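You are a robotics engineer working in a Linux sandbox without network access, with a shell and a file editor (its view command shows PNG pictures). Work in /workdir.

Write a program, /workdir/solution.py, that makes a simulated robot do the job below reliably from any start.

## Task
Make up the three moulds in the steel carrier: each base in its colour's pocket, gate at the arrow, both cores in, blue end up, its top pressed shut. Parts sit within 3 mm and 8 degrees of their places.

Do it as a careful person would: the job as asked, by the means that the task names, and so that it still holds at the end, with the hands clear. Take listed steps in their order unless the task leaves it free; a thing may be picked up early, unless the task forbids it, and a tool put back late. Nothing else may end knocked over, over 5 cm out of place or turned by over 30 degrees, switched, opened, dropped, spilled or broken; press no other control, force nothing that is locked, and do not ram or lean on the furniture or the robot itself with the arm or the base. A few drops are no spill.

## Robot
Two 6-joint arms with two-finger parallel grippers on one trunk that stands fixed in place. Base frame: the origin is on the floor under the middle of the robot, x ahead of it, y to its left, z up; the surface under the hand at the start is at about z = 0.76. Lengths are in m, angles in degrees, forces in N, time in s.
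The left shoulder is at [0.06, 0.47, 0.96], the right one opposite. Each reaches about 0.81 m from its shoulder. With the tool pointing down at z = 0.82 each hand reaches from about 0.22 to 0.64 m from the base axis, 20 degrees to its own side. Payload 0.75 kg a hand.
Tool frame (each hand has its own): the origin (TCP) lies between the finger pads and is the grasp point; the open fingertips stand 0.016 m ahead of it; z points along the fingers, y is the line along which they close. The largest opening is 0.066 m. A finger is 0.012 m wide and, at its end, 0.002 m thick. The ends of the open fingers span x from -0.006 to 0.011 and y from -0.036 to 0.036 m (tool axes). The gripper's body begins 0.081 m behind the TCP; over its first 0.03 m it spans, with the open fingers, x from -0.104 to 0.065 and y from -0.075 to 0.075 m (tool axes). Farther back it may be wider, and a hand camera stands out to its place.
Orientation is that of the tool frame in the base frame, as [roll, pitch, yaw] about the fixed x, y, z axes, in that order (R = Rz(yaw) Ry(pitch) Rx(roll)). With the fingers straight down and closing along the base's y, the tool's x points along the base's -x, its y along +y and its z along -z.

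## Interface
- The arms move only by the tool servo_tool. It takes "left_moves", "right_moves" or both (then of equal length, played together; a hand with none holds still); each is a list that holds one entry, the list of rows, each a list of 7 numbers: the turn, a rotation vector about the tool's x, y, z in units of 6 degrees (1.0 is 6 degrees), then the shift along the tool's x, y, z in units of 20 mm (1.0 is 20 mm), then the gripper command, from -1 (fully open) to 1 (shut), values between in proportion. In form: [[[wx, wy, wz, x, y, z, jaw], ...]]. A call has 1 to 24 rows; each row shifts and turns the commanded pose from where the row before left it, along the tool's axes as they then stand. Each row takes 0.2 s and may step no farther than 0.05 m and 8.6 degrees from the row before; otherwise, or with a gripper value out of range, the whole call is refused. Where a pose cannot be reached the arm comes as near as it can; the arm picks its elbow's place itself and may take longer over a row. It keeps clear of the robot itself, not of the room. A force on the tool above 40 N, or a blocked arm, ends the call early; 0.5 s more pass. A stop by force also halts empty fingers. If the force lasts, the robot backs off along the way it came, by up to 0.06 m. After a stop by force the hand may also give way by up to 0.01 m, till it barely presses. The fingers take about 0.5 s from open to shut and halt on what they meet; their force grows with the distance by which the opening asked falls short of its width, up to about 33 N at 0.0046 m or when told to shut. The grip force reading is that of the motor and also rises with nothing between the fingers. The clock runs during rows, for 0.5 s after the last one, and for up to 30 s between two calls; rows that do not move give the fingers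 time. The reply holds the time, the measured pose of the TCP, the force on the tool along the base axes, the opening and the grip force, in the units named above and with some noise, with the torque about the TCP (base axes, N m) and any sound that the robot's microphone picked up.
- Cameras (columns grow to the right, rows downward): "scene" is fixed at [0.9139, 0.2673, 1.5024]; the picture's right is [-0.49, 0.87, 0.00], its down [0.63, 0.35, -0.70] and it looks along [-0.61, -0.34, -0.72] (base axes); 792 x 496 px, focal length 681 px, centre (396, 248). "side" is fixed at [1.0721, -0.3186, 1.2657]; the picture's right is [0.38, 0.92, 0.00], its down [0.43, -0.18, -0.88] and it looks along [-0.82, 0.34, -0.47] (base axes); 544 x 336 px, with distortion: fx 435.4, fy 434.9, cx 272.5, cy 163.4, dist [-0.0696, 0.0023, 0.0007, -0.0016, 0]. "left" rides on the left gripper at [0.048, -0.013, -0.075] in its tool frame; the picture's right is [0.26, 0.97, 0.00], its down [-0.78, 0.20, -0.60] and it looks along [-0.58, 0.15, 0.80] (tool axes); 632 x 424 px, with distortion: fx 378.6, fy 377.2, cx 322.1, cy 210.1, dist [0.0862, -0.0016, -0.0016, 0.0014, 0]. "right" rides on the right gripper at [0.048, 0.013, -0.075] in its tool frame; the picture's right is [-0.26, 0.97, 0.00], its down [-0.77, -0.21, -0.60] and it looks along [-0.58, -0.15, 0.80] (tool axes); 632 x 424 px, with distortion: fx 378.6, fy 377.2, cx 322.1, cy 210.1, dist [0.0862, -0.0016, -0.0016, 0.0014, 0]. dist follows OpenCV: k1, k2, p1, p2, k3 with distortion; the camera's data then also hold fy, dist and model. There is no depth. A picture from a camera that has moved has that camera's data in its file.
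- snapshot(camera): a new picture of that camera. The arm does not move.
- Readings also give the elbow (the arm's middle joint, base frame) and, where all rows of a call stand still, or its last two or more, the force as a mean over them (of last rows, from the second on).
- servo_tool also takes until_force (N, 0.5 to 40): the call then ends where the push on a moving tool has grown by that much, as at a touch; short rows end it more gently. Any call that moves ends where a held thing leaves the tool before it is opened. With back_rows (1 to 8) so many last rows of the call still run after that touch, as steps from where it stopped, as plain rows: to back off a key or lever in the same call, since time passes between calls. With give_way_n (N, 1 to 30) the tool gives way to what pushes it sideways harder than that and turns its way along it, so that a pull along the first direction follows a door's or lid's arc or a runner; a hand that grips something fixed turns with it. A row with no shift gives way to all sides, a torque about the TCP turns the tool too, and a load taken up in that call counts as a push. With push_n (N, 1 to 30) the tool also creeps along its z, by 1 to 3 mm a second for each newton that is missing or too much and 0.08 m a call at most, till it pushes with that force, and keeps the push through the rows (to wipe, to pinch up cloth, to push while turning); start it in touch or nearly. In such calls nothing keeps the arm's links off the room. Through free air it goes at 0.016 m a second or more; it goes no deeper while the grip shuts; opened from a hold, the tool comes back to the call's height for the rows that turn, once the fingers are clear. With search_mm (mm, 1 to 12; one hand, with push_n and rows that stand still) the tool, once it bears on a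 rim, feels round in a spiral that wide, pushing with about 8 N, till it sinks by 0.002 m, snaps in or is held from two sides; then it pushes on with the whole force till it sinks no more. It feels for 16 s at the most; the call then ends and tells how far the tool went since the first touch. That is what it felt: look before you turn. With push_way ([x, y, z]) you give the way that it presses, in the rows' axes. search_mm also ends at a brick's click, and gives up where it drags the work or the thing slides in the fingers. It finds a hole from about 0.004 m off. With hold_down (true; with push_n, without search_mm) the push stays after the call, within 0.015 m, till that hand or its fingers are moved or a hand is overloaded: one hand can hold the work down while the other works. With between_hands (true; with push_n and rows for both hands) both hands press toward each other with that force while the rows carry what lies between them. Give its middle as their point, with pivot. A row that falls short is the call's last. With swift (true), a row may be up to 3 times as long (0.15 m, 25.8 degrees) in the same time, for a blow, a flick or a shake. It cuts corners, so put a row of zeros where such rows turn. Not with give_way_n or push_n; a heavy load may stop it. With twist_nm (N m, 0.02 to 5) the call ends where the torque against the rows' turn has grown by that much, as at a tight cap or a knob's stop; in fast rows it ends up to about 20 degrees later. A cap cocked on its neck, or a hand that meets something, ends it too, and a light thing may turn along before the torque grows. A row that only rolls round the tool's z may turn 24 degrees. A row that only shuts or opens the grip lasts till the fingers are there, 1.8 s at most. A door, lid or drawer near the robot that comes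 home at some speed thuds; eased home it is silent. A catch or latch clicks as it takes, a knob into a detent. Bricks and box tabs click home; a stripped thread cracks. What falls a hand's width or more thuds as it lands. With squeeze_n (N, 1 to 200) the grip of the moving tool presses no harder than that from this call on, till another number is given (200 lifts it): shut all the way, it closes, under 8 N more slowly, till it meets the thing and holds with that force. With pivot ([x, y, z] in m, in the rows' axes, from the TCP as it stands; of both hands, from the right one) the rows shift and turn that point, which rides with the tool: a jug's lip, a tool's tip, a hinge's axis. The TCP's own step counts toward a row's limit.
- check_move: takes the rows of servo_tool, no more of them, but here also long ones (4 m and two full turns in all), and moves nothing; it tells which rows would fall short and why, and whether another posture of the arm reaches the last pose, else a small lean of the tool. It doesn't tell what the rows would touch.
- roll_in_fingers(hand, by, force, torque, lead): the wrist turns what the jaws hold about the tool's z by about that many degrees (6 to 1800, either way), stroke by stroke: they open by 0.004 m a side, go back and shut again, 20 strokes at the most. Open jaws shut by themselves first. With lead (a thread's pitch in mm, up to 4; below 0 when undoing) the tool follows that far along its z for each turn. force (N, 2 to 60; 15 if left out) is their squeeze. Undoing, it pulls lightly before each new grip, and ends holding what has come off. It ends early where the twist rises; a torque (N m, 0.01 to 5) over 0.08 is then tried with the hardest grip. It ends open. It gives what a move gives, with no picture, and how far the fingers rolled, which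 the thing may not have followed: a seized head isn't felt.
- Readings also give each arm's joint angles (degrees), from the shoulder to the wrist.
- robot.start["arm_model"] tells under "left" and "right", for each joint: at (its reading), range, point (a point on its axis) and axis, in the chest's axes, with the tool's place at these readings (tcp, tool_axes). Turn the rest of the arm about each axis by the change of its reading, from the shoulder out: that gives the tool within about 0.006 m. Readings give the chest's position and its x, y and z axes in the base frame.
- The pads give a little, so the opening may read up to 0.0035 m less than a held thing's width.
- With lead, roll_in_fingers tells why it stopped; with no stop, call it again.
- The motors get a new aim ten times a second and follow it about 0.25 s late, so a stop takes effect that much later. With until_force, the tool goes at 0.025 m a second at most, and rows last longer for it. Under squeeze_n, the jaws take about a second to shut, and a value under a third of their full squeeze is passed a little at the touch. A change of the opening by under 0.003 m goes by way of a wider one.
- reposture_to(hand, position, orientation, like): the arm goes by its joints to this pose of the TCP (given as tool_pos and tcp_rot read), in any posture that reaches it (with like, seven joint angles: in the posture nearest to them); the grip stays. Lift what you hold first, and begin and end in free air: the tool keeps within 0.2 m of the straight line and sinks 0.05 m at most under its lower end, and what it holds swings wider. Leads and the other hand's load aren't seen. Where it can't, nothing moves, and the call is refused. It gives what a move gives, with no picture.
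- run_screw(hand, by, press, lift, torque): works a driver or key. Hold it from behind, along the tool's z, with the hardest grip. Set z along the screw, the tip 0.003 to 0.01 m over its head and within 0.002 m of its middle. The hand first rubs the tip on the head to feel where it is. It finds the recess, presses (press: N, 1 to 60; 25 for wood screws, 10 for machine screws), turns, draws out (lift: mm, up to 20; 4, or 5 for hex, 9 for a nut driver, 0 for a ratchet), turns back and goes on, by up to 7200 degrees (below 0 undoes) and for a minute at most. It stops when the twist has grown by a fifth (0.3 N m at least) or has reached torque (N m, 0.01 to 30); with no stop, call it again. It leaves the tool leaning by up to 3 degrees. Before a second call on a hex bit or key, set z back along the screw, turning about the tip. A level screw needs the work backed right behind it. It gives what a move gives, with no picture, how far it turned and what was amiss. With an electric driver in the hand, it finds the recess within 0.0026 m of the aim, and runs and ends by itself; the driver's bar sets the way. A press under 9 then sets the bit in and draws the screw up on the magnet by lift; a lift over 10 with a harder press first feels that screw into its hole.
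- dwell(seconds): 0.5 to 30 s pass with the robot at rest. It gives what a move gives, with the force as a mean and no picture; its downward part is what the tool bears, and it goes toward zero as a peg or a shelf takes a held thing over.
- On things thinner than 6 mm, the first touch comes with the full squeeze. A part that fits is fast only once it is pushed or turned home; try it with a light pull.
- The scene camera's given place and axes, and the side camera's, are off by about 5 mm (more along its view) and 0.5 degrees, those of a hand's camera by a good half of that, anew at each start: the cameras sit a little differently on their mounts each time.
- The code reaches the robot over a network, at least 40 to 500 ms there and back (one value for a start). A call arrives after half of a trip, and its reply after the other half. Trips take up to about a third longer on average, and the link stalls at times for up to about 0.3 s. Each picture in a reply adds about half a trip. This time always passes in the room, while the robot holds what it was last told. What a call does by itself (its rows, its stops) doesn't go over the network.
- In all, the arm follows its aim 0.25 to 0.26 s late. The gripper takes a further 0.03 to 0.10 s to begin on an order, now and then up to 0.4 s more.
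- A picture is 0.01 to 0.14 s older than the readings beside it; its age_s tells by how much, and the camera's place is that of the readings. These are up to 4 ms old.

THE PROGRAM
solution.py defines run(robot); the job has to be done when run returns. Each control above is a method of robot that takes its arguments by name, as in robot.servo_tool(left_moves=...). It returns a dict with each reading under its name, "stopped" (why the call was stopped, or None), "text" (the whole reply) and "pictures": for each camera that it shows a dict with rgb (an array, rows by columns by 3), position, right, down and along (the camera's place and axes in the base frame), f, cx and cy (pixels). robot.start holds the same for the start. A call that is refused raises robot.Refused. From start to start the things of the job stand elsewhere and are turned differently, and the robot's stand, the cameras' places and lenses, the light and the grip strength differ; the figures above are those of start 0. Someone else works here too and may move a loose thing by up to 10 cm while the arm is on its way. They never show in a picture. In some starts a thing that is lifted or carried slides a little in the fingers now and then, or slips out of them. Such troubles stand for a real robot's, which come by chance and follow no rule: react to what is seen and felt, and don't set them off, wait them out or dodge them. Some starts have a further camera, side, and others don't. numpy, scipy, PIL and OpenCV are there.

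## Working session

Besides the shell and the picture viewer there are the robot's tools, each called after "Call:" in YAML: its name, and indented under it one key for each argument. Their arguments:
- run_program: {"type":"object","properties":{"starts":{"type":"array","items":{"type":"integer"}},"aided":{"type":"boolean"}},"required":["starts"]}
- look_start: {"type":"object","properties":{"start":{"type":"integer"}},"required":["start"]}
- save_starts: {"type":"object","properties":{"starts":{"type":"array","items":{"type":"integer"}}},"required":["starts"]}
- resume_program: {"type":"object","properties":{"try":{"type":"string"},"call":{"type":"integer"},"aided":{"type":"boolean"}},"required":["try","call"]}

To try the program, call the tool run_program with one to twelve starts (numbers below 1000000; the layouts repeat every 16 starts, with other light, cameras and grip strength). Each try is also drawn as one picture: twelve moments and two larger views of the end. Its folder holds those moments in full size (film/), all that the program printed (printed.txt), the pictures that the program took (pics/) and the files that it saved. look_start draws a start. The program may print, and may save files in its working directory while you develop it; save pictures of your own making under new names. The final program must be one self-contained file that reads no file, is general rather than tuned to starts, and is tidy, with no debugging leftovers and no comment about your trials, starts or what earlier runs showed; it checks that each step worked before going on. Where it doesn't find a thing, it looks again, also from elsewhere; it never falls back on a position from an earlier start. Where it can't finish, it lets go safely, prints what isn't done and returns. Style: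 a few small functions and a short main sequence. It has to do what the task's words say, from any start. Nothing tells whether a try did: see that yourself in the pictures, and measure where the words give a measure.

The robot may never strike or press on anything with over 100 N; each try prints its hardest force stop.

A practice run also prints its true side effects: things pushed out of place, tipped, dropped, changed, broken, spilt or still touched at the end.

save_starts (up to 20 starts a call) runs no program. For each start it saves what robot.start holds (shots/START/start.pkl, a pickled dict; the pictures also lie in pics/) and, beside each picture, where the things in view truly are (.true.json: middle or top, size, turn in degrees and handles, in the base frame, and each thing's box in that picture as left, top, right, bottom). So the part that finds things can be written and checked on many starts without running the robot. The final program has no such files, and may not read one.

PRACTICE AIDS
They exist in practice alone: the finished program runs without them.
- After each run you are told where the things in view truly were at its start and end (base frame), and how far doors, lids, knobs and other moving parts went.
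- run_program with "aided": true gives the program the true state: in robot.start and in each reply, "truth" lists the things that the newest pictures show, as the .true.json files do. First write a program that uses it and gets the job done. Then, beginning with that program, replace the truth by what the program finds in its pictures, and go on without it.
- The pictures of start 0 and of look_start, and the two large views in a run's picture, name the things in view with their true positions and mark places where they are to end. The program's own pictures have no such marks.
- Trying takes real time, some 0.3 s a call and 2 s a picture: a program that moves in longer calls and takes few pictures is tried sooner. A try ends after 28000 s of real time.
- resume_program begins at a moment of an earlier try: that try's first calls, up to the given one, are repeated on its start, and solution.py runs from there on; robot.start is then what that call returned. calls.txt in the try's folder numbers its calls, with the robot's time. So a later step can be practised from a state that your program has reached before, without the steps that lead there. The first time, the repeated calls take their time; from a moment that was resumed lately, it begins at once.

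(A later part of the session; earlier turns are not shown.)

View /workdir/v/z.png

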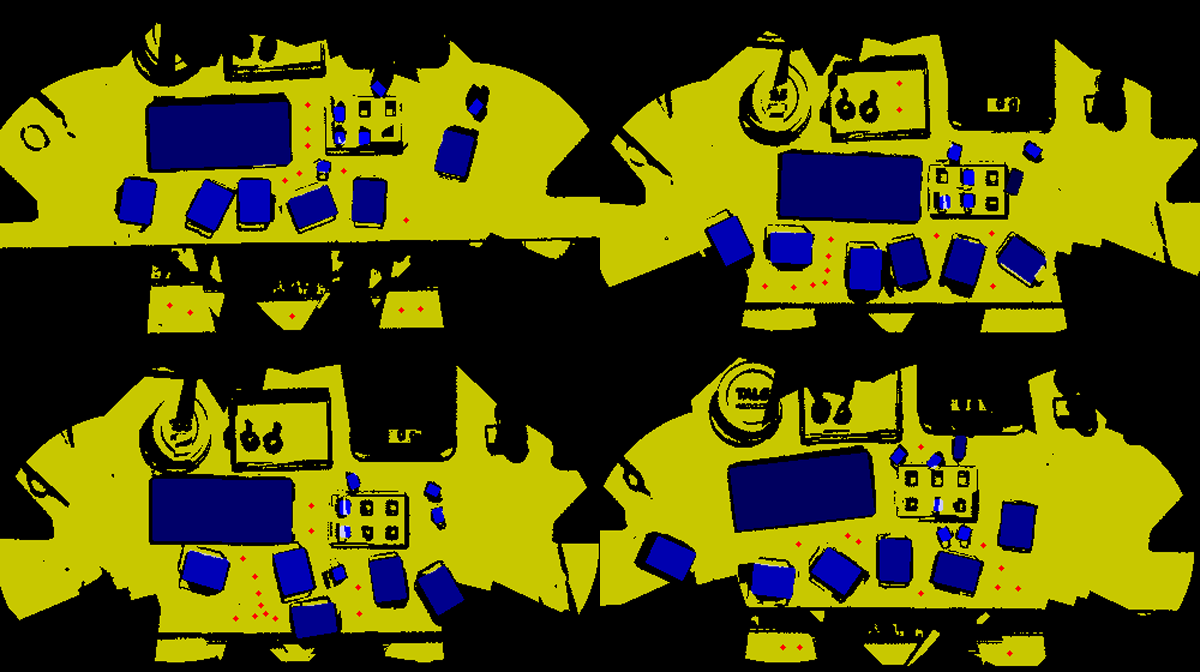

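```bash
cd /workdir; wc -l src/*.py dev/*.py; cat src/1_*.py src/2_*.py
```

```text
    61 src/1_geometry.py
    97 src/2_things.py
   289 src/3_vision.py
   161 src/4_arm.py
   197 src/5_bench.py
   104 src/6_plan.py
   127 src/7_job.py
    22 dev/ae.py
    27 dev/ae2.py
    50 dev/ba.py
    19 dev/band.py
    27 dev/dbg.py
    16 dev/f1.py
    40 dev/fing.py
    19 dev/fr.py
    30 dev/fr2.py
    65 dev/hook.py
    31 dev/hue.py
    62 dev/kin0.py
    21 dev/kin1.py
    27 dev/lay.py
    26 dev/m1.py
    33 dev/m2.py
    21 dev/rect.py
     7 dev/sheet.py
    22 dev/t1.py
     9 dev/t2.py
    16 dev/t3.py
    29 dev/t4.py
    28 dev/t5.py
   160 dev/vis0.py
  1843 total
"""Make up the three moulds in the steel carrier: bases, then cores, then tops, pressed shut.

The parts are found by fitting their shapes to the edges in the hand cameras' pictures. A first
survey also calibrates the arms. Each round of the main loop then plans one pick and place from
what was last seen, by way of a bare spot on the table where one grip cannot do it all.
Lengths are in metres and angles in radians; poses are 4 x 4 matrices in the base frame.
"""
from dataclasses import dataclass, replace
from functools import cache
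from itertools import product

import cv2
import numpy as np
from numpy.linalg import inv, norm
from scipy.optimize import least_squares
from scipy.spatial.transform import Rotation

MM, DEG = 0.001, np.pi / 180
TABLE = 0.76


# ---------------------------------------------------------------- poses

def pose(R, p=(0, 0, 0)):
    T = np.zeros(np.broadcast_shapes(np.shape(R)[:-2], np.shape(p)[:-1]) + (4, 4))
    T[..., :3, :3], T[..., :3, 3], T[..., 3, 3] = R, p, 1
    return T


def shift(x=0.0, y=0.0, z=0.0):
    return pose(np.eye(3), np.stack(np.broadcast_arrays(x, y, z), -1))


def turn(axis, angle):
    return pose(Rotation.from_rotvec(np.multiply.outer(angle, np.eye(3)["xyz".index(axis)])).as_matrix())


def exp(step):
    """The pose of a step: a rotation vector followed by a shift."""
    return pose(cv2.Rodrigues(np.array(step[:3], float))[0], step[3:])


def log(T):
    return np.concatenate([Rotation.from_matrix(T[..., :3, :3]).as_rotvec(), T[..., :3, 3]], -1)


def apply(T, points):
    return np.asarray(points) @ np.swapaxes(T[..., :3, :3], -1, -2) + T[..., :3, 3][..., None, :]


def apart(A, B):
    """The distance and the angle between two poses."""
    step = log(inv(A) @ B)
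    return norm(step[3:]), norm(step[:3])


def spread(tilt, yaw, across, height):
    """How far a pose may be off, from degrees and millimetres."""
    return np.array([tilt * DEG, tilt * DEG, yaw * DEG, across * MM, across * MM, height * MM])


# ---------------------------------------------------------------- the things and their shapes

POCKETS = {"pink": -74 * MM, "brown": 0.0, "purple": 74 * MM}
CORES = ("broad", "narrow")
SIZE = {"carrier": (226, 98, 14), "base": (45.8, 63.8, 26), "top": (45.8, 63.8, 20),
        "broad": (11.5, 18, 32), "narrow": (11.5, 14.7, 32)}
SEAT_ON_BASE = {"broad": shift(0, 6 * MM, 7 * MM), "narrow": shift(0, -15 * MM, 7 * MM),
                "top": shift(0, 0, 26 * MM)}
STAND_FLOOR, STAND_TOP = 5 * MM, 14 * MM
FACES = [turn(axis, angle * DEG) for axis, angle in
         (("x", 0), ("x", 90), ("x", -90), ("y", 90), ("y", -90), ("x", 180))]


@dataclass(eq=False)
class Thing:
    """Its own frame has the origin in the middle of its underside and y toward the gate."""
    kind: str
    colour: str
    T: np.ndarray
    seen_from: float = TABLE - 0.05     # below this height it is hidden, as in the core stand
    holder: object = None               # the thing that it is seated in
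    score: float = 0.0
    weight: np.ndarray = None           # what the last picture told about its pose

    @property
    def size(self):
        return np.array(SIZE[self.kind]) * MM

    @property
    def middle(self):
        return self.T[:3, 3] + self.T[:3, 2] * self.size[2] / 2

    def corners(self):
        return apply(self.T, np.array(list(product((-0.5, 0.5), (-0.5, 0.5), (0, 1)))) * self.size)


def resting(kind, x, y, yaw, face=FACES[0], floor=TABLE):
    """The pose of a thing that rests on one of its faces, with its middle above x, y."""
    size = np.array(SIZE[kind]) * MM
    height = abs(face[2, :3]) @ size / 2
    return shift(x, y, floor + height) @ turn("z", yaw) @ face @ shift(z=-size[2] / 2)


def plate(x, width, y0, y1, z):
    return np.array([[x + side * width / 2, y, z] for side in (-1, 1) for y in (y0, y1)])


def rounded(kind, levels, radius=2.2):
    """Points on a block with round corners; each level is a height and an inset, in mm."""
    half, points = np.array(SIZE[kind][:2]) / 2, []
    for (z, inset), signs, angle in product(levels, product((-1, 1), repeat=2), np.arange(4) * 30 * DEG):
        bend = max(radius - inset, 0.3 * radius)
        points.append([*signs * (half - inset - bend + bend * np.array([np.cos(angle), np.sin(angle)])), z])
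    return np.array(points)


@cache
def patches(kind, colour):
    """A thing's convex patches of one paint each, as points in its own frame."""
    if kind == "carrier":
        found = []
        for paint, x in POCKETS.items():
            x /= MM
            arrow = np.array([[x, 32.7, 14], [x + 9, 46, 14], [x - 9, 46, 14]])
            found += [(plate(x, 40, -46.6, -40.6, 14), paint), (plate(x, 39.8, -33.1, 24.8, 6), paint),
                      (arrow, "dark")]
    elif kind in CORES:
        found = [(rounded(kind, [(0, 1.8), (1.8, 0), (15, 0)]), "pink"),
                 (rounded(kind, [(19.1, 0), (28.9, 0), (32, 2)]), "blue")]
    else:
        edge = [(0, 2.15), (0.29, 1.08), (1.08, 0.29), (2.15, 0)]
        found = [(rounded(kind, edge + [(SIZE[kind][2] - z, inset) for z, inset in edge]), colour)]
        if kind == "top":
            around = np.arange(12) * 30 * DEG
            found.append((np.c_[4.2 * np.cos(around), 16.9 + 4.2 * np.sin(around), np.full(12, 20)], "yellow"))
    return [(points * MM, paint) for points, paint in found]


@cache
def solids(kind):
    """The boxes of a thing that block the view, as lowest and highest corners."""
    if kind == "carrier":
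        boxes = [[(x0, -49, 0), (x1, 49, 14)] for x0, x1 in ((-113, -97.6), (-50.4, -23.6), (23.6, 50.4), (97.6, 113))]
        boxes += [[(-113, -49, 0), (113, -36.6, 14)], [(-113, 28.6, 0), (113, 49, 14)]]
    else:
        x, y, z = SIZE[kind]
        boxes = [[(-x / 2, -y / 2, 0), (x / 2, y / 2, 30 if kind in CORES else z)]]
    return np.array(boxes) * MM


def finger(opening, side):
    """The corners of a finger's wedge, in the tool frame."""
    wedge = np.array([[-1.8, 0, 16.4], [8.1, 0, 16.5], [8.1, 1.7, 16.5],
                      [19.4, 26.6, -40], [-22.1, 5.6, -40], [15.1, 5, -40]]) * MM
    return (wedge + [0, opening / 2, 0]) * [1, side, 1]
```

```bash
cd /workdir; cat src/3_*.py
```

```text
# ---------------------------------------------------------------- pictures

PAINTS = {"pink": (305, 350, 0.19), "brown": (6, 29, 0.22), "purple": (250, 292, 0.16),
          "blue": (203, 220, 0.33), "yellow": (30, 50, 0.38)}      # range of hue, least saturation
LAYERS = [*PAINTS, "dark", "red-green", "green-blue", "light"]
DARK, LIGHT = LAYERS.index("dark"), LAYERS.index("light")


def camera_of(picture):
    axes = np.array([picture["right"], picture["down"], picture["along"]]).T
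    return pose(Rotation.from_matrix(axes).as_matrix(), picture["position"])


def split_paints(rgb):
    """The picture in LAYERS, with its bright grey parts taken for white."""
    rgb = rgb.astype(np.float32)
    few = rgb[::3, ::3].reshape(-1, 3)
    grey = few.mean(1)
    white = (few.max(1) < 250) & (grey > 0.55 * np.percentile(grey, 90)) & (np.ptp(few, axis=1) < 0.25 * grey)
    r, g, b = cv2.split(cv2.GaussianBlur(rgb, (0, 0), 0.6) / (np.median(few[white] if white.any() else few, 0) + 1))
    u, v, light = r - (g + b) / 2, 0.866 * (g - b), (r + g + b) / 3
    chroma, hue = cv2.cartToPolar(u, v, angleInDegrees=True)
    saturation = chroma / (np.maximum(np.maximum(r, g), b) + 0.05)
    paints = [np.clip(np.minimum(hue - low, high - hue) / 6 + 0.5, 0, 1) * np.clip((saturation - least) / 0.08 + 0.5, 0, 1)
              for low, high, least in PAINTS.values()]
    return np.array(paints + [-np.log(light + 0.05), u, v, light], np.float32)


class Shot:
    """A hand camera's picture, the pose that it was taken from and what the fingers hide of it."""

    def __init__(self, picture, camera, tool, opening):
        self.picture, self.layers = picture, split_paints(picture["rgb"])
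        self.focal = np.array([picture["f"], picture.get("fy", picture["f"])])
        self.centre = np.array([picture["cx"], picture["cy"]])
        self.lens = np.array(picture.get("dist", np.zeros(5)), float)
        self.view, self.eye, self.tool = inv(camera), camera[:3, 3], tool
        hand = []
        for side in (-1, 1):
            wedge = finger(opening, side)
            root = [[x * MM, side * (y * MM + opening / 2), z * MM]
                    for (x, z), y in product(((23, -43), (26, -50), (14, -42), (-20, -55)), (4, 26))]
            hand += [np.r_[wedge[:3], 1.15 * wedge[3:] - 0.15 * wedge[[2, 0, 1]]], root]
        self.blind = self.cover([apply(tool, points) for points in hand], 5)
        self.blind[:4] = self.blind[-4:] = self.blind[:, :4] = self.blind[:, -4:] = True

    def project(self, points):
        local = apply(self.view, points)
        x, y = (local[..., :2] / np.maximum(local[..., 2:], 0.005)).T
        k1, k2, p1, p2, k3 = self.lens
        r = np.minimum(x * x + y * y, 2)
        gain = 1 + r * (k1 + r * (k2 + r * k3))
        bent = [x * gain + 2 * p1 * x * y + p2 * (r + 2 * x * x), y * gain + p1 * (r + 2 * y * y) + 2 * p2 * x * y]
        return np.array(bent).T * self.focal + self.centre

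    def on_level(self, pixels, z):
        """Where the rays through these pixels meet the level z, as x and y."""
        rays = cv2.undistortPoints(((pixels - self.centre) / self.focal)[:, None], np.eye(3), self.lens)[:, 0]
        rays = np.c_[rays, np.ones(len(rays))] @ self.view[:3, :3]
        return self.eye[:2] + rays[:, :2] * (z - self.eye[2]) / np.minimum(rays[:, 2:], -0.05)

    def border(self, points, pitch=4):
        """Evenly spaced points on the outline of a convex shape, and its direction there."""
        local = apply(self.view, points)
        if local[:, 2].min() < 0.01:
            return np.zeros((2, 0, 3))
        flat = (local[:, :2] / local[:, 2:] * self.focal).astype(np.float32)
        first = cv2.convexHull(flat, returnPoints=False)[:, 0]
        second = np.roll(first, -1)
        lengths = norm(flat[second] - flat[first], axis=1)
        ends = np.cumsum(lengths)
        steps = np.arange(pitch / 2, ends[-1], max(pitch, ends[-1] / 400))
        side = np.searchsorted(ends, steps)
        along = (points[second] - points[first])[side]
        return points[second][side] - along * ((ends[side] - steps) / lengths[side])[:, None], along

    def cover(self, shapes, margin):
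        """The pixels that these convex shapes cover."""
        mask = np.zeros(self.layers.shape[1:], np.uint8)
        for points in shapes:
            outline = self.border(points)[0]
            if len(outline) > 2:
                cv2.fillPoly(mask, [np.int32(self.project(outline))], 1)
        return cv2.dilate(mask, np.ones((2 * margin + 1,) * 2, np.uint8)) > 0

    def within(self, mask, pixels):
        column, row = np.clip(pixels + 0.5, 0, np.array(mask.shape[::-1]) - 1).astype(int).T
        return mask[row, column]

    def read(self, layer, pixels):
        """Values of a layer, or of one layer for each row of pixels."""
        _, rows, columns = self.layers.shape
        u = np.clip(pixels[..., 0], 0, columns - 1)
        v = np.clip(pixels[..., 1], 0, rows - 1) + np.reshape(layer, (-1, 1)) * rows
        return cv2.remap(self.layers.reshape(-1, columns), *np.float32(np.broadcast_arrays(u, v)), cv2.INTER_LINEAR)

    def edges(self, layer, pixels, normals, reach):
        """How far out along each normal the paint ends, and whether it does so within reach."""
        steps = np.arange(-reach - 2, reach + 3)
        values = self.read(layer, pixels[:, None] + normals[:, None] * steps[:, None])
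        fall = 0.5 * (values[:, :-4] - values[:, 4:]) + 0.7 * (values[:, 1:-3] - values[:, 3:-1])
        best = np.argmax(np.minimum(fall, 1.3) * (1 - 0.4 * (steps[2:-2] / reach) ** 2) + 0.02 * fall, 1)
        found = fall[np.arange(len(best)), best] > np.where(layer == DARK, 0.35, 0.55)
        offset, use = steps[2:-2][best].astype(float), np.where((layer == DARK)[:, None], [0, 0, 1], [1, 1, 0])
        for _ in range(2):
            across = pixels[:, None] + normals[:, None] * (offset[:, None] + np.linspace(-2.5, 2.5, 11))[..., None]
            tint = np.stack([self.read(k, across) for k in range(DARK + 1, LIGHT + 1)], -1) * use[:, None]
            tint -= tint[:, -2:].mean(1, keepdims=True)
            inner = tint[:, :2].mean(1, keepdims=True)
            share = (tint * inner).sum(2) / ((inner ** 2).sum(2) + 1e-6)
            offset += np.clip(np.clip(share[:, 1:-1], -0.2, 1.2).sum(1) / 2 - 2.25, -1, 1)
        return offset, found


def hidden_by(thing, eye, points, margin):
    """Which of the points the thing hides from the eye."""
    local = apply(inv(thing.T), np.r_[[eye], points])
    rays = local[0] - local[1:] + 1e-12
    crossings = ((solids(thing.kind) + [[-margin], [margin]])[:, :, None] - local[1:]) / rays
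    enter, leave = crossings.min(1).max(2), crossings.max(1).min(2)
    return ((leave > np.maximum(enter, 0)) & (enter < 1)).any(0)


def outlines(shot, group, scene):
    """Visible points on the paint borders of a group of things, and the share that is visible."""
    parts = []
    for index, thing in enumerate(group):
        for points, paint in patches(thing.kind, thing.colour):
            points, along = shot.border(apply(thing.T, points))
            parts.append(np.c_[points, along, np.tile([LAYERS.index(paint), index, thing.seen_from], (len(points), 1))])
    parts = np.concatenate(parts)
    total = len(parts)
    parts = parts[~shot.within(shot.blind, shot.project(parts[:, :3])) & (parts[:, 2] > parts[:, 8])]
    for index, thing in enumerate([*group, *scene]):
        if len(parts) and norm(parts[:, :3] - thing.middle, axis=1).min() < norm(thing.size) / 2 + 0.07:
            for own in {*(parts[:, 7] == index)}:
                behind = hidden_by(thing, shot.eye, parts[:, :3], -1.2 * MM if own else 0.7 * MM)
                parts = parts[~(behind & ((parts[:, 7] == index) == own))]
    return parts[:, :3], parts[:, 3:6], parts[:, 6].astype(int), len(parts) / max(total, 1)


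def align(shot, borders, blind, frame, doubt, reaches):
    """The rigid move that lays model borders on the picture's edges.

    borders(move) gives them; doubt is the move's likely size in the given frame. Also returns the
    share of the border that matches and the weight of that evidence.
    """
    step, move, back = np.zeros(6), np.eye(4), inv(frame)
    for reach in reaches:
        points, along, layer = borders(move)
        if len(points) < 8:
            return np.eye(4), 0.0, np.zeros((6, 6))
        pixels = shot.project(points)
        normals = (shot.project(points + along / 1000) - pixels)[:, ::-1] * [1, -1]
        normals /= norm(normals, axis=1, keepdims=True) + 1e-12
        offset, found = shot.edges(layer, pixels, normals, reach)
        edges, unmoved = pixels + normals * offset[:, None], apply(inv(move), points)
        found &= ~shot.within(blind, edges)
        for _ in range(3):
            points = apply(move, unmoved)
            local = apply(shot.view, points)
            miss = ((edges - shot.project(points)) * normals).sum(1)
            slope = np.c_[normals, -(normals * local[:, :2]).sum(1) / local[:, 2]] * shot.focal[0] / local[:, 2:]
            slope = slope @ shot.view[:3, :3] @ frame[:3, :3]
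            slope = np.c_[np.cross(apply(back, points) - step[3:], slope), slope]
            trusted = slope.T * found / (1 + (3 * miss / reach) ** 2)
            step += np.linalg.solve(trusted @ slope + np.diag(doubt ** -2.0), trusted @ miss - step / doubt ** 2)
            move = frame @ exp(step) @ back
    return move, np.mean(found / (1 + (miss / 1.2) ** 4)), trusted @ slope


def fit(shot, group, scene, doubt, frame=None, reaches=(16, 8, 4, 3)):
    """A copy of the group's first thing where the picture shows the group, moved as one body."""
    def borders(move):
        return outlines(shot, [replace(thing, T=move @ thing.T) for thing in group], scene)[:3]

    lead = group[0]
    frame = shift(*lead.T[:3, 3]) if frame is None else frame
    move, score, weight = align(shot, borders, shot.blind, frame, doubt, reaches)
    return replace(lead, T=move @ lead.T, score=score, weight=weight)


def fit_fingers(shot, opening):
    """The tool's pose as the dark wedges of the fingers show it, and how well they match."""
    def borders(move):
        tool = move @ shot.tool
        points, along = np.concatenate([shot.border(apply(tool, finger(opening, side))) for side in (-1, 1)], 1)
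        free = apply(inv(tool), points)[:, 2] > -22 * MM
        return points[free], along[free], np.full(free.sum(), DARK)

    nothing = np.zeros_like(shot.blind)
    move, score, _ = align(shot, borders, nothing, shot.tool, spread(0.3, 0.3, 2.5, 3), (25, 20, 12, 8, 4, 3))
    return move @ shot.tool, score


def marks(shot, thing):
    """How well a thing's upper face shows its marks, from 0 to 1: holes and ring, dot or blue tip."""
    if thing.kind == "carrier" or apply(inv(thing.T), [shot.eye])[0, 2] < thing.size[2] + 0.02:
        return 0.5
    x, y = np.mgrid[-18:19, -28:29].reshape(2, -1)
    if thing.kind != "base":
        spot = np.hypot(x, y - 17 * (thing.kind == "top")) < 3
        x, y = x[spot], y[spot]
    pixels = shot.project(apply(thing.T, np.c_[x * MM, y * MM, np.full(len(x), thing.size[2])]))
    clear = ~shot.within(shot.blind, pixels)
    if clear.mean() < 0.6:
        return 0.0
    values = shot.read(LAYERS.index({"base": "dark", "top": "yellow"}.get(thing.kind, "blue")), pixels[None])[0]
    if thing.kind != "base":
        return values[clear].mean()
    recess = (abs(x) < 7) & (y > -23.5) & (y < 16) | (abs(np.hypot(x, y - 7.5) - 12.2) < 1)
    return np.nan_to_num(np.corrcoef(values[clear], recess[clear])[0, 1])


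def blobs(shot, paint, taken):
    """The pixels of each patch of a paint outside the mask taken."""
    mask = cv2.morphologyEx(np.uint8((shot.layers[LAYERS.index(paint)] > 0.5) & ~taken), cv2.MORPH_OPEN, np.ones((3, 3)))
    contours = cv2.findContours(mask, cv2.RETR_EXTERNAL, cv2.CHAIN_APPROX_SIMPLE)[0]
    return [contour[:, 0].astype(float) for contour in contours if cv2.contourArea(contour) > 60]


def footprint(shot, blob, z):
    """Middle, heading and area of the rectangle round a blob that is taken to lie at the level z."""
    (x, y), sides, angle = cv2.minAreaRect(np.float32(shot.on_level(blob, z) / MM))
    return x * MM, y * MM, angle * DEG, sides[0] * sides[1]


def guesses(shot, paint, blob, upright):
    """The things, upright or fallen, that a blob of paint could belong to."""
    if paint == "blue":
        x, y, yaw, area = footprint(shot, blob, TABLE + (28 if upright else 8) * MM)
        if not 100 < area < 900:
            return
        for kind, eighth in product(CORES, range(4 if upright else 8)):
            heading = yaw + eighth * 45 * DEG
            if upright:
                yield Thing(kind, paint, resting(kind, x, y, heading))
                yield Thing(kind, paint, resting(kind, x, y, heading, floor=TABLE + STAND_FLOOR), TABLE + STAND_TOP + MM)
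            else:
                for face in FACES[1], FACES[3]:
                    yield Thing(kind, paint, resting(kind, x, y, heading, face) @ shift(z=-9.5 * MM))
        return
    x, y, yaw, area = footprint(shot, blob, TABLE + 12 * MM)
    if 1200 < area < 8000:
        for heading in yaw + np.arange(4) * 90 * DEG:
            for kind, face in product(("base", "top"), FACES[:1] if upright else FACES[1:]):
                yield Thing(kind, paint, resting(kind, x, y, heading, face))
            if upright:
                floor = shift(*footprint(shot, blob, TABLE + 6 * MM)[:2], TABLE) @ turn("z", heading)
                yield Thing("carrier", "steel", floor @ shift(-POCKETS[paint], 4 * MM))


def near(shot, point):
    """Whether a point is close enough to the camera, and seen steeply enough, to trust the picture."""
    ray = shot.eye - point
    return norm(ray) < min(0.38, 1.6 * ray[2])


def best_of(shot, candidates, scene, doubt):
    """The candidate that fits the picture best, or None if none fits well and is well in view."""
    rough = sorted((fit(shot, [thing], scene, doubt, reaches=(14, 7)) for thing in candidates),
                   key=lambda thing: -thing.score - 0.3 * marks(shot, thing))
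    rated = []
    for thing in (fit(shot, [thing], scene, doubt, reaches=(6, 3, 3)) for thing in rough[:8]):
        marked, visible = marks(shot, thing), outlines(shot, [thing], scene)[3]
        least = 0.45 if thing.T[2, 2] > 0.9 else 0.7
        if thing.score > 0.7 and marked >= 0.5 and visible > least:
            rated.append((thing.score + 0.3 * marked + 0.3 * visible, thing))
    return max(rated, key=lambda entry: entry[0], default=(0, None))[1]


def silhouettes(shot, things, margin):
    return shot.cover([apply(thing.T, points) for thing in things for points, _ in patches(thing.kind, thing.colour)]
                      + [thing.corners() for thing in things if thing.kind in CORES], margin)


def discover(shot, known, paints, doubt, fallen=True):
    """The things on the table that the picture shows besides the known ones."""
    found, rim = [], cv2.dilate(np.uint8(shot.blind), np.ones((5, 5))) > 0
    for upright, paint in product((True, False)[:1 + fallen], paints):
        for blob in blobs(shot, paint, silhouettes(shot, known + found, 3) | shot.blind):
            x, y = shot.on_level(blob, TABLE).mean(0)
            whole = not shot.within(rim, blob).any() or (upright and paint != "blue")
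            if whole and near(shot, [x, y, TABLE]) and shot.within(silhouettes(shot, found, 3), blob).mean() < 0.5:
                thing = best_of(shot, guesses(shot, paint, blob, upright), known + found, doubt)
                found += [thing] if thing else []
    return found
```

```bash
cd /workdir; cat src/4_*.py
```

```text
# ---------------------------------------------------------------- the arms

DOWN = turn("y", np.pi)                                 # fingers down, camera looking ahead
FLANGE = turn("y", -np.pi / 2) @ DOWN
ROW_UNITS = np.array([6 * DEG] * 3 + [20 * MM] * 3)
JOINT_LOW = np.array([-120, -100, 16, -75, 18, -168]) * DEG
JOINT_HIGH = np.array([120, -10.5, 150, 75, 121, 168]) * DEG
# Likely size of an arm's errors: joint offsets, bending under load, camera mount, shoulder's place.
ERROR_SIZES = np.r_[np.array([1.5, 1.5, 1.5, 3, 3, 3, 0.7, 1.2, 0.7]) * DEG, spread(0.4, 0.4, 2.5, 3), [2 * MM] * 3]
WIDE_OPEN = 66 * MM
PAD = shift(3 * MM, 0, 13 * MM)                         # where the fingertips grip, in the tool frame


class Arm:
    """One arm. Its joints are heading, shoulder, elbow, forearm roll, wrist pitch and wrist roll."""

    def __init__(self, robot, side):
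        model = robot.start["arm_model"][side]
        joints = np.array(model["point"])
        self.robot, self.side, self.sign = robot, side, 1 if side == "left" else -1
        self.shoulder = joints[1] + robot.start["chest position"]
        self.links = norm([joints[3] - joints[1], joints[5] - joints[3], model["tcp"] - joints[5]], axis=1)
        self.take(robot.start)
        self.given_mount = self.mount = inv(self.forward(self.q)) @ camera_of(robot.start["pictures"][side])
        self.errors, self.mount_score = np.zeros(len(ERROR_SIZES)), 0.6
        self.aim, self.jaw = self.q, WIDE_OPEN
        self.extra_lead = np.zeros((2, 6))
        self.held, self.in_hand = None, None
        self.rest = shift(0.28, 0.33 * self.sign, TABLE + 0.22) @ DOWN

    def take(self, reply):
        turned = Rotation.from_euler("xyz", reply[f"{self.side}_tcp_rot"], degrees=True).as_matrix()
        self.q = self.inverse(pose(turned, reply[f"{self.side}_tool_pos"]))
        self.opening = reply[f"{self.side}_gripper_width"]
        self.reply = reply

    def forward(self, q):
        q, (upper, fore, hand) = np.moveaxis(q, -1, 0), self.links
        return (shift(*self.shoulder) @ turn("z", q[0]) @ turn("y", q[1]) @ shift(upper) @ turn("y", q[2]) @ shift(fore)
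                @ turn("x", q[3]) @ turn("y", q[4]) @ turn("x", q[5]) @ shift(hand) @ FLANGE)

    def inverse(self, T):
        upper, fore, hand = self.links
        x, y, z = np.moveaxis(T[..., :3, 3] - hand * T[..., :3, 2] - self.shoulder, -1, 0)
        elbow = np.arccos(np.clip((x * x + y * y + z * z - upper ** 2 - fore ** 2) / (2 * upper * fore), -1, 0.985))
        heading = np.arctan2(y, x)
        pitch = -np.arctan2(z, np.hypot(x, y)) - np.arctan2(fore * np.sin(elbow), upper + fore * np.cos(elbow))
        W = turn("y", -pitch - elbow) @ turn("z", -heading) @ T @ FLANGE.T
        return np.stack([heading, pitch, elbow, np.arctan2(W[..., 1, 0], -W[..., 2, 0]),
                         np.arccos(np.clip(W[..., 0, 0], -1, 1)), np.arctan2(W[..., 0, 1], W[..., 0, 2])], -1)

    @staticmethod
    def misreading(q, errors):
        """By how much the joints truly stand beyond their readings q."""
        upper, fore, hand = np.cos([q[..., 1], q[..., 1] + q[..., 2], q[..., 1] + q[..., 2] + q[..., 4]])
        bending = np.stack([upper + fore - 1.6, fore - 0.8, hand], -1) * errors[6:9]
        return errors[:6] + bending @ np.eye(6)[[1, 2, 4]]

    def camera(self, q, errors=None):
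        errors = self.errors if errors is None else errors
        return shift(*errors[15:]) @ self.forward(q + self.misreading(q, errors)) @ exp(errors[9:15]) @ self.given_mount

    @property
    def tool(self):
        """The true pose of the tool."""
        return self.camera(self.q) @ inv(self.mount)

    def joints(self, T):
        """The readings at which the tool truly has the pose T."""
        true = self.inverse(shift(*-self.errors[15:]) @ T @ self.mount @ inv(exp(self.errors[9:15]) @ self.given_mount))
        return true - self.misreading(true - self.misreading(true, self.errors), self.errors)

    def room(self, T):
        """How far the joints are from their limits at the pose T; below zero it is out of reach."""
        q = self.joints(T)
        return np.minimum(q - JOINT_LOW, JOINT_HIGH - q).min(-1)

    def lead(self, q, way):
        """How far the command has to lie beyond q against weight and friction, for joints going that way."""
        lever = self.links[0] * np.cos(q[1]) + self.links[1] * np.cos(q[1] + q[2])
        sag = np.array([0, 2.9 * lever, 0.27, 0, 0.05, 0]) * DEG
        friction = np.array([0.17, 0.3 + 1.5 * lever, 0.3, 0.15, 0.28, 0.15]) * DEG
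        return way * friction - sag + np.where(way > 0, *self.extra_lead) * abs(way)

    def send(self, aims, **options):
        """Plays commanded joint angles as rows; tells whether they ran to their end."""
        path = [self.aim]
        for aim in aims:
            distance, angle = apart(self.forward(path[-1]), self.forward(aim))
            path += list(np.linspace(path[-1], aim, 2 + int(max(distance / 0.045, angle / (7.8 * DEG))))[1:])
        poses = self.forward(np.array(path))
        rows = np.c_[log(inv(poses[:-1]) @ poses[1:]) / ROW_UNITS, np.full(len(path) - 1, 1 - 2 * self.jaw / WIDE_OPEN)]
        for first in range(0, len(rows), 24):
            self.take(self.robot.servo_tool(**{f"{self.side}_moves": [rows[first:first + 24].tolist()]}, **options))
            if self.reply["stopped"]:
                self.aim = self.q + self.lead(self.q, 0)
                return False
        self.aim = path[-1]
        return True

    def go(self, T, pace=20 * MM, free=True):
        """Moves the tool to T, easing out. In free air it learns the joints' friction as it goes."""
        start, goal = self.q, self.joints(T)
        way = np.sign(goal - start) * (abs(goal - start) > 0.05 * DEG)
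        count = 2 + int(max(apart(self.tool, T)[0] / pace, abs(goal - start).max() / (6 * DEG)))
        path = start + np.outer(np.sin(np.linspace(0, np.pi / 2, count + 1)[1:]), goal - start)
        if not self.send([np.where(way, q + self.lead(q, way), self.aim) for q in path]):
            return False
        if free:
            self.extra_lead = np.clip(self.extra_lead + 0.4 * (goal - self.q) * [way > 0, way < 0], -DEG, DEG)
        return True

    def settle(self, T, within=0.7 * MM, tries=5):
        """Goes to T and corrects until the tool reads that it is there."""
        for _ in range(tries):
            now = self.tool
            miss = now[:3, 3] - T[:3, 3]
            if norm(miss * [1, 1, 0.3]) < within and apart(now, T)[1] < 0.8 * DEG:
                break
            if not self.go(T):
                return False
        return True

    def swing(self, T):
        """Goes to T through free air by the joints, which also makes the command known anew."""
        goal = self.joints(T)
        self.aim = goal + self.lead(goal, 0)
        aim = self.forward(self.aim)
        self.take(self.robot.reposture_to(hand=self.side, position=aim[:3, 3].tolist(),
                                          orientation=Rotation.from_matrix(aim[:3, :3]).as_euler("xyz", True).tolist()))

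    def open_to(self, opening):
        self.jaw = min(opening, WIDE_OPEN)
        return self.send([self.aim])

    def picture(self):
        """A new picture from the hand's camera; the joint readings are renewed from its place."""
        picture = self.robot.snapshot(camera=self.side)["pictures"][self.side]
        self.q = self.inverse(camera_of(picture) @ inv(self.given_mount))
        return picture

    def shot(self, picture, opening):
        camera = self.camera(self.inverse(camera_of(picture) @ inv(self.given_mount)))
        return Shot(picture, camera, camera @ inv(self.mount), opening)

    def viewpoint(self, x, y, height, heading, lean=0):
        """A tool pose that shows the table at x, y; heading and lean are in degrees."""
        facing = turn("z", heading * DEG) @ turn("y", lean * DEG) @ DOWN
        return shift(x, y, TABLE) @ facing @ shift(0.3 * height - 0.015, z=-height)

    def rise(self, z):
        """Lifts the tool straight up to the height z."""
        tool = self.tool
        return tool[2, 3] > z - 8 * MM or self.go(shift(z=z - tool[2, 3]) @ tool)

    def park(self):
        if apart(self.tool, self.rest)[0] > 0.05:
            self.rise(TABLE + 0.1)
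            self.go(self.rest, 30 * MM)
```

```bash
cd /workdir; cat src/5_*.py
```

```text
# ---------------------------------------------------------------- what is known of the table

# The left hand's views of the table (x, y, height, heading, lean); the right hand's mirror them.
WIDE_VIEWS = [(0.31, 0.28, 0.22, -20, 12), (0.33, 0.09, 0.23, 0, 15), (0.45, 0.11, 0.21, -10, 5),
              (0.44, 0.25, 0.21, -80, 10), (0.36, 0.14, 0.21, -170, 10)]
# Views of single things for calibration: height, heading, lean.
CLOSE_VIEWS = [(0.12, -120, 0), (0.11, -50, 0), (0.13, -5, -20), (0.14, 70, -10), (0.12, 20, 15)]
CELL, GRID_START, GRID_SHAPE = 2 * MM, np.array([0.05, -0.6]), (375, 600)
GRID = np.moveaxis(np.indices(GRID_SHAPE), 0, -1) * CELL + GRID_START
KNOWN, SNUG, LOOSE = spread(0.4, 3, 3, 1.5), spread(0.3, 0.7, 0.7, 0.4), spread(5, 6, 3, 3)


def sighting(arm, shot, thing):
    """What one picture tells about an arm's errors: joints, thing, its pose from the camera, weight."""
    axes = np.kron(np.eye(2), thing.T[:3, :3])
    doubt = inv(axes.T @ thing.weight @ axes + np.eye(6)) + np.diag(spread(0.4, 0.15, 0.3, 0.4) ** 2)
    return arm, arm.q, (thing.kind, thing.colour), shot.view @ thing.T, np.linalg.cholesky(inv(doubt)).T


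def calibrate(arms, sightings):
    """Finds the arms' errors with which all sighted things lie still and flat on the table."""
    owners, q, names, seen, weights = zip(*sightings)
    q, seen, weights, count = np.array(q), np.array(seen), np.array(weights), len(arms) * len(ERROR_SIZES)
    which = np.unique([" ".join(name) for name in names], return_inverse=True)[1]

    def poses(scaled):
        cameras = [arm.camera(q, errors * ERROR_SIZES) for arm, errors in zip(arms, scaled.reshape(len(arms), -1))]
        return np.array([cameras[arms.index(arm)][k] for k, arm in enumerate(owners)]) @ seen

    def misses(guess):
        x, y, yaw = guess[count:].reshape(-1, 3)[which].T
        steps = log(inv(poses(guess[:count])) @ shift(x, y, TABLE) @ turn("z", yaw))
        return np.r_[(weights @ steps[..., None]).ravel(), guess[:count]]

    scaled = np.concatenate([arm.errors / ERROR_SIZES for arm in arms])
    now = poses(scaled)
    places = np.c_[now[:, :2, 3], now[:, :2, 0]]
    places = [np.median(places[which == k], 0) for k in range(which.max() + 1)]
    guess = np.r_[scaled, np.ravel([(x, y, np.arctan2(sin, cos)) for x, y, cos, sin in places])]
    for loss in "soft_l1", "cauchy":
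        guess = least_squares(misses, guess, loss=loss, f_scale=2.5, x_scale="jac", max_nfev=25).x
    for arm, errors in zip(arms, guess[:count].reshape(len(arms), -1)):
        arm.errors = errors * ERROR_SIZES
    return misses(guess)


def survey(arms):
    """Shows both hands the table, finds their fingers and errors, and returns the pictures."""
    sightings, pictures = [], []

    def view(arm, T):
        arm.go(T, 30 * MM)
        pictures.append((arm, arm.picture()))
        shot = arm.shot(pictures[-1][1], arm.opening)
        fingers = fit_fingers(shot, arm.opening)
        if fingers[1] > arm.mount_score:
            arm.mount, arm.mount_score = inv(shot.view @ fingers[0]), fingers[1]
        things = discover(shot, [], POCKETS, spread(4, 20, 20, 20), fallen=False)
        sightings.extend(sighting(arm, shot, thing) for thing in things)
        return {(thing.kind, thing.colour): thing.middle for thing in things}

    for arm in arms:
        arm.swing(arm.rest)
    for arm in arms:
        places = {}
        for x, y, height, heading, lean in WIDE_VIEWS:
            places |= view(arm, arm.viewpoint(x, y * arm.sign, height, heading * arm.sign, lean))
        for index, (height, heading, lean) in enumerate(CLOSE_VIEWS):
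            views = [arm.viewpoint(x, y, height, heading * arm.sign, lean) for x, y, _ in places.values()]
            views = sorted((T for T in views if arm.room(T) > 0), key=lambda T: norm(T[:3, 3] - arm.shoulder))
            if views:
                view(arm, views[-1 if index < 4 else len(views) // 2])
        arm.park()
    if sightings:
        calibrate(arms, sightings)
    return pictures


def cells(points):
    """The row and column in the table's grid below each point."""
    index = np.clip(np.rint((points[..., :2] - GRID_START) / CELL), 0, np.array(GRID_SHAPE) - 1).astype(int)
    return index[..., 0], index[..., 1]


def seat_of(kind, holder, colour):
    """Where a thing belongs in the carrier or in a base."""
    return holder.T @ (shift(POCKETS[colour], -4 * MM, 6 * MM) if kind == "base" else SEAT_ON_BASE[kind])


def twins(kind, T):
    """The poses in which a thing looks the same."""
    return [T, T @ turn("z", np.pi)] if kind in CORES else [T]


class Bench:
    """The things on the table as last seen, and where the table is bare."""

    def __init__(self, arms):
        self.arms, self.things = arms, []
        self.bare = np.zeros(GRID_SHAPE, bool)

    def find(self, kind, colour=None, holder=None):
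        return [thing for thing in self.things
                if thing.kind == kind and colour in (None, thing.colour) and holder in (None, thing.holder)]

    def others(self, *things):
        return [thing for thing in self.things if thing not in things]

    def missing(self):
        """The paints of the things that are not on the map."""
        paints = [colour for colour in POCKETS if not (self.find("carrier") and self.find("base", colour) and self.find("top", colour))]
        return paints + ["blue"] * any(len(self.find(kind)) < 3 for kind in CORES)

    def look(self, arm):
        shot = arm.shot(arm.picture(), arm.opening)
        if arm.held:
            self.follow_held(arm, shot)
        self.update(shot, arm.held)
        return shot

    def follow_held(self, arm, shot):
        """Measures how the held thing sits in the fingers."""
        thing, pads = arm.held, shot.tool @ PAD
        thing.T = shot.tool @ arm.in_hand
        seen = fit(shot, [thing], [], np.array([1.5 * DEG] * 3 + [1.5 * MM] * 3), pads, (12, 6, 3, 3))
        if seen.score < 0.8:
            slid = [fit(shot, [replace(thing, T=pads @ turn("y", pitch * DEG) @ inv(pads) @ shift(z=-drop * MM) @ thing.T)], [],
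                        np.array([2 * DEG, 8 * DEG, 2 * DEG, 4 * MM, 1.5 * MM, 4 * MM]), pads, (24, 12, 6, 3, 3))
                    for pitch, drop in product((-15, 0, 15), (0, 5))]
            seen = max([seen, *slid], key=lambda option: option.score - 0.1 * (option is not seen))
        thing.T, thing.score, arm.in_hand = seen.T, seen.score, inv(shot.tool) @ seen.T

    def update(self, shot, held=None):
        """Corrects the map by a picture: follows the known things, drops those gone, adds new ones."""
        for carrier in self.find("carrier"):
            self.follow(shot, [carrier] + [thing for thing in self.things if thing.holder], KNOWN)
        for thing in self.others(held, *self.find("carrier")):
            if thing.holder is None or thing.kind == "base":
                self.follow(shot, [thing, *(rider for rider in self.things if rider.holder is thing)], SNUG if thing.holder else KNOWN)
        for new in discover(shot, self.things, self.missing(), spread(0.5, 20, 10, 1.5)):
            same = self.find(new.kind, new.colour) if new.kind not in CORES else []
            if not any(old.holder or old is held or old.kind == "carrier" for old in same):
                self.things = self.others(*same) + [new]
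        self.mark_bare(shot)

    def follow(self, shot, group, doubt):
        """Moves a group of things to where the picture shows it, or forgets it if it is plainly gone."""
        lead, scene = group[0], self.others(*group)
        points, _, _, visible = outlines(shot, group, scene)
        if len(points) < 25 or visible < (0.1 if lead.kind == "carrier" else 0.3) or not near(shot, points.mean(0)):
            return
        seen = fit(shot, group, scene, doubt, reaches=(16, 8, 4, 3) if lead.holder is None else (5, 3))
        lead.score = seen.score
        if seen.score > 0.55:
            move = seen.T @ inv(lead.T)
            for thing in group:
                thing.T = move @ thing.T
        elif visible > 0.6 and seen.score < 0.35 and len(group) == 1 and lead.holder is None:
            self.things.remove(lead)

    def identify(self, shot, thing):
        """Decides anew from a close picture what a loose thing is and how it lies; None if it is gone."""
        scene = self.others(thing)
        seen = [new for new in discover(shot, scene, [thing.colour], spread(0.5, 20, 10, 1.5))
                if norm(new.middle - thing.middle) < 15 * MM]
        if seen:
            seen[0].T = min(twins(seen[0].kind, seen[0].T), key=lambda T: apart(T, thing.T)[1])
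            self.things = scene + seen[:1]
            return seen[0]
        return thing if thing in self.things and thing.score > 0.55 else None

    def mark_bare(self, shot):
        """Notes where the picture shows plain, bright table and where it shows something else."""
        light = cv2.GaussianBlur(shot.layers[LIGHT], (0, 0), 1.2)
        contrast = cv2.morphologyEx(light, cv2.MORPH_GRADIENT, np.ones((5, 5))) / (light + 0.1)
        plain = (contrast < 0.12) & (light > 0.35) & (np.hypot(*shot.layers[DARK + 1:LIGHT]) < 0.12 * light)
        points = np.c_[GRID.reshape(-1, 2), np.full(self.bare.size, TABLE)]
        close = np.flatnonzero(norm(points - shot.eye, axis=1) < min(0.38, 1.6 * (shot.eye[2] - TABLE)))
        pixels = shot.project(points[close])
        covered = shot.blind | shot.cover([thing.corners() for thing in self.things], 8)
        shown = ~shot.within(covered, pixels) & (apply(shot.view, points[close])[:, 2] > 0.02)
        self.bare.flat[close[shown]] = shot.within(plain, pixels[shown])

    def heights(self, without, margin):
        """A map of how high the things stand above the table, each widened by the margin."""
        heights = np.zeros(GRID_SHAPE, np.float32)
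        for thing in sorted(self.others(without), key=lambda thing: thing.corners()[:, 2].max()):
            outline = cv2.convexHull(np.int32(cells(thing.corners())[::-1]).T.copy())
            cv2.fillConvexPoly(heights, outline, float(thing.corners()[:, 2].max() - TABLE))
        return cv2.dilate(heights, cv2.getStructuringElement(cv2.MORPH_ELLIPSE, (2 * round(margin / CELL) + 1,) * 2))

    def travel_height(self):
        """The height at which the fingers, or what they hold, clear all that stands on the table."""
        held = [arm.held for arm in self.arms]
        return max(thing.corners()[:, 2].max() for thing in self.others(*held)) + 22 * MM
```

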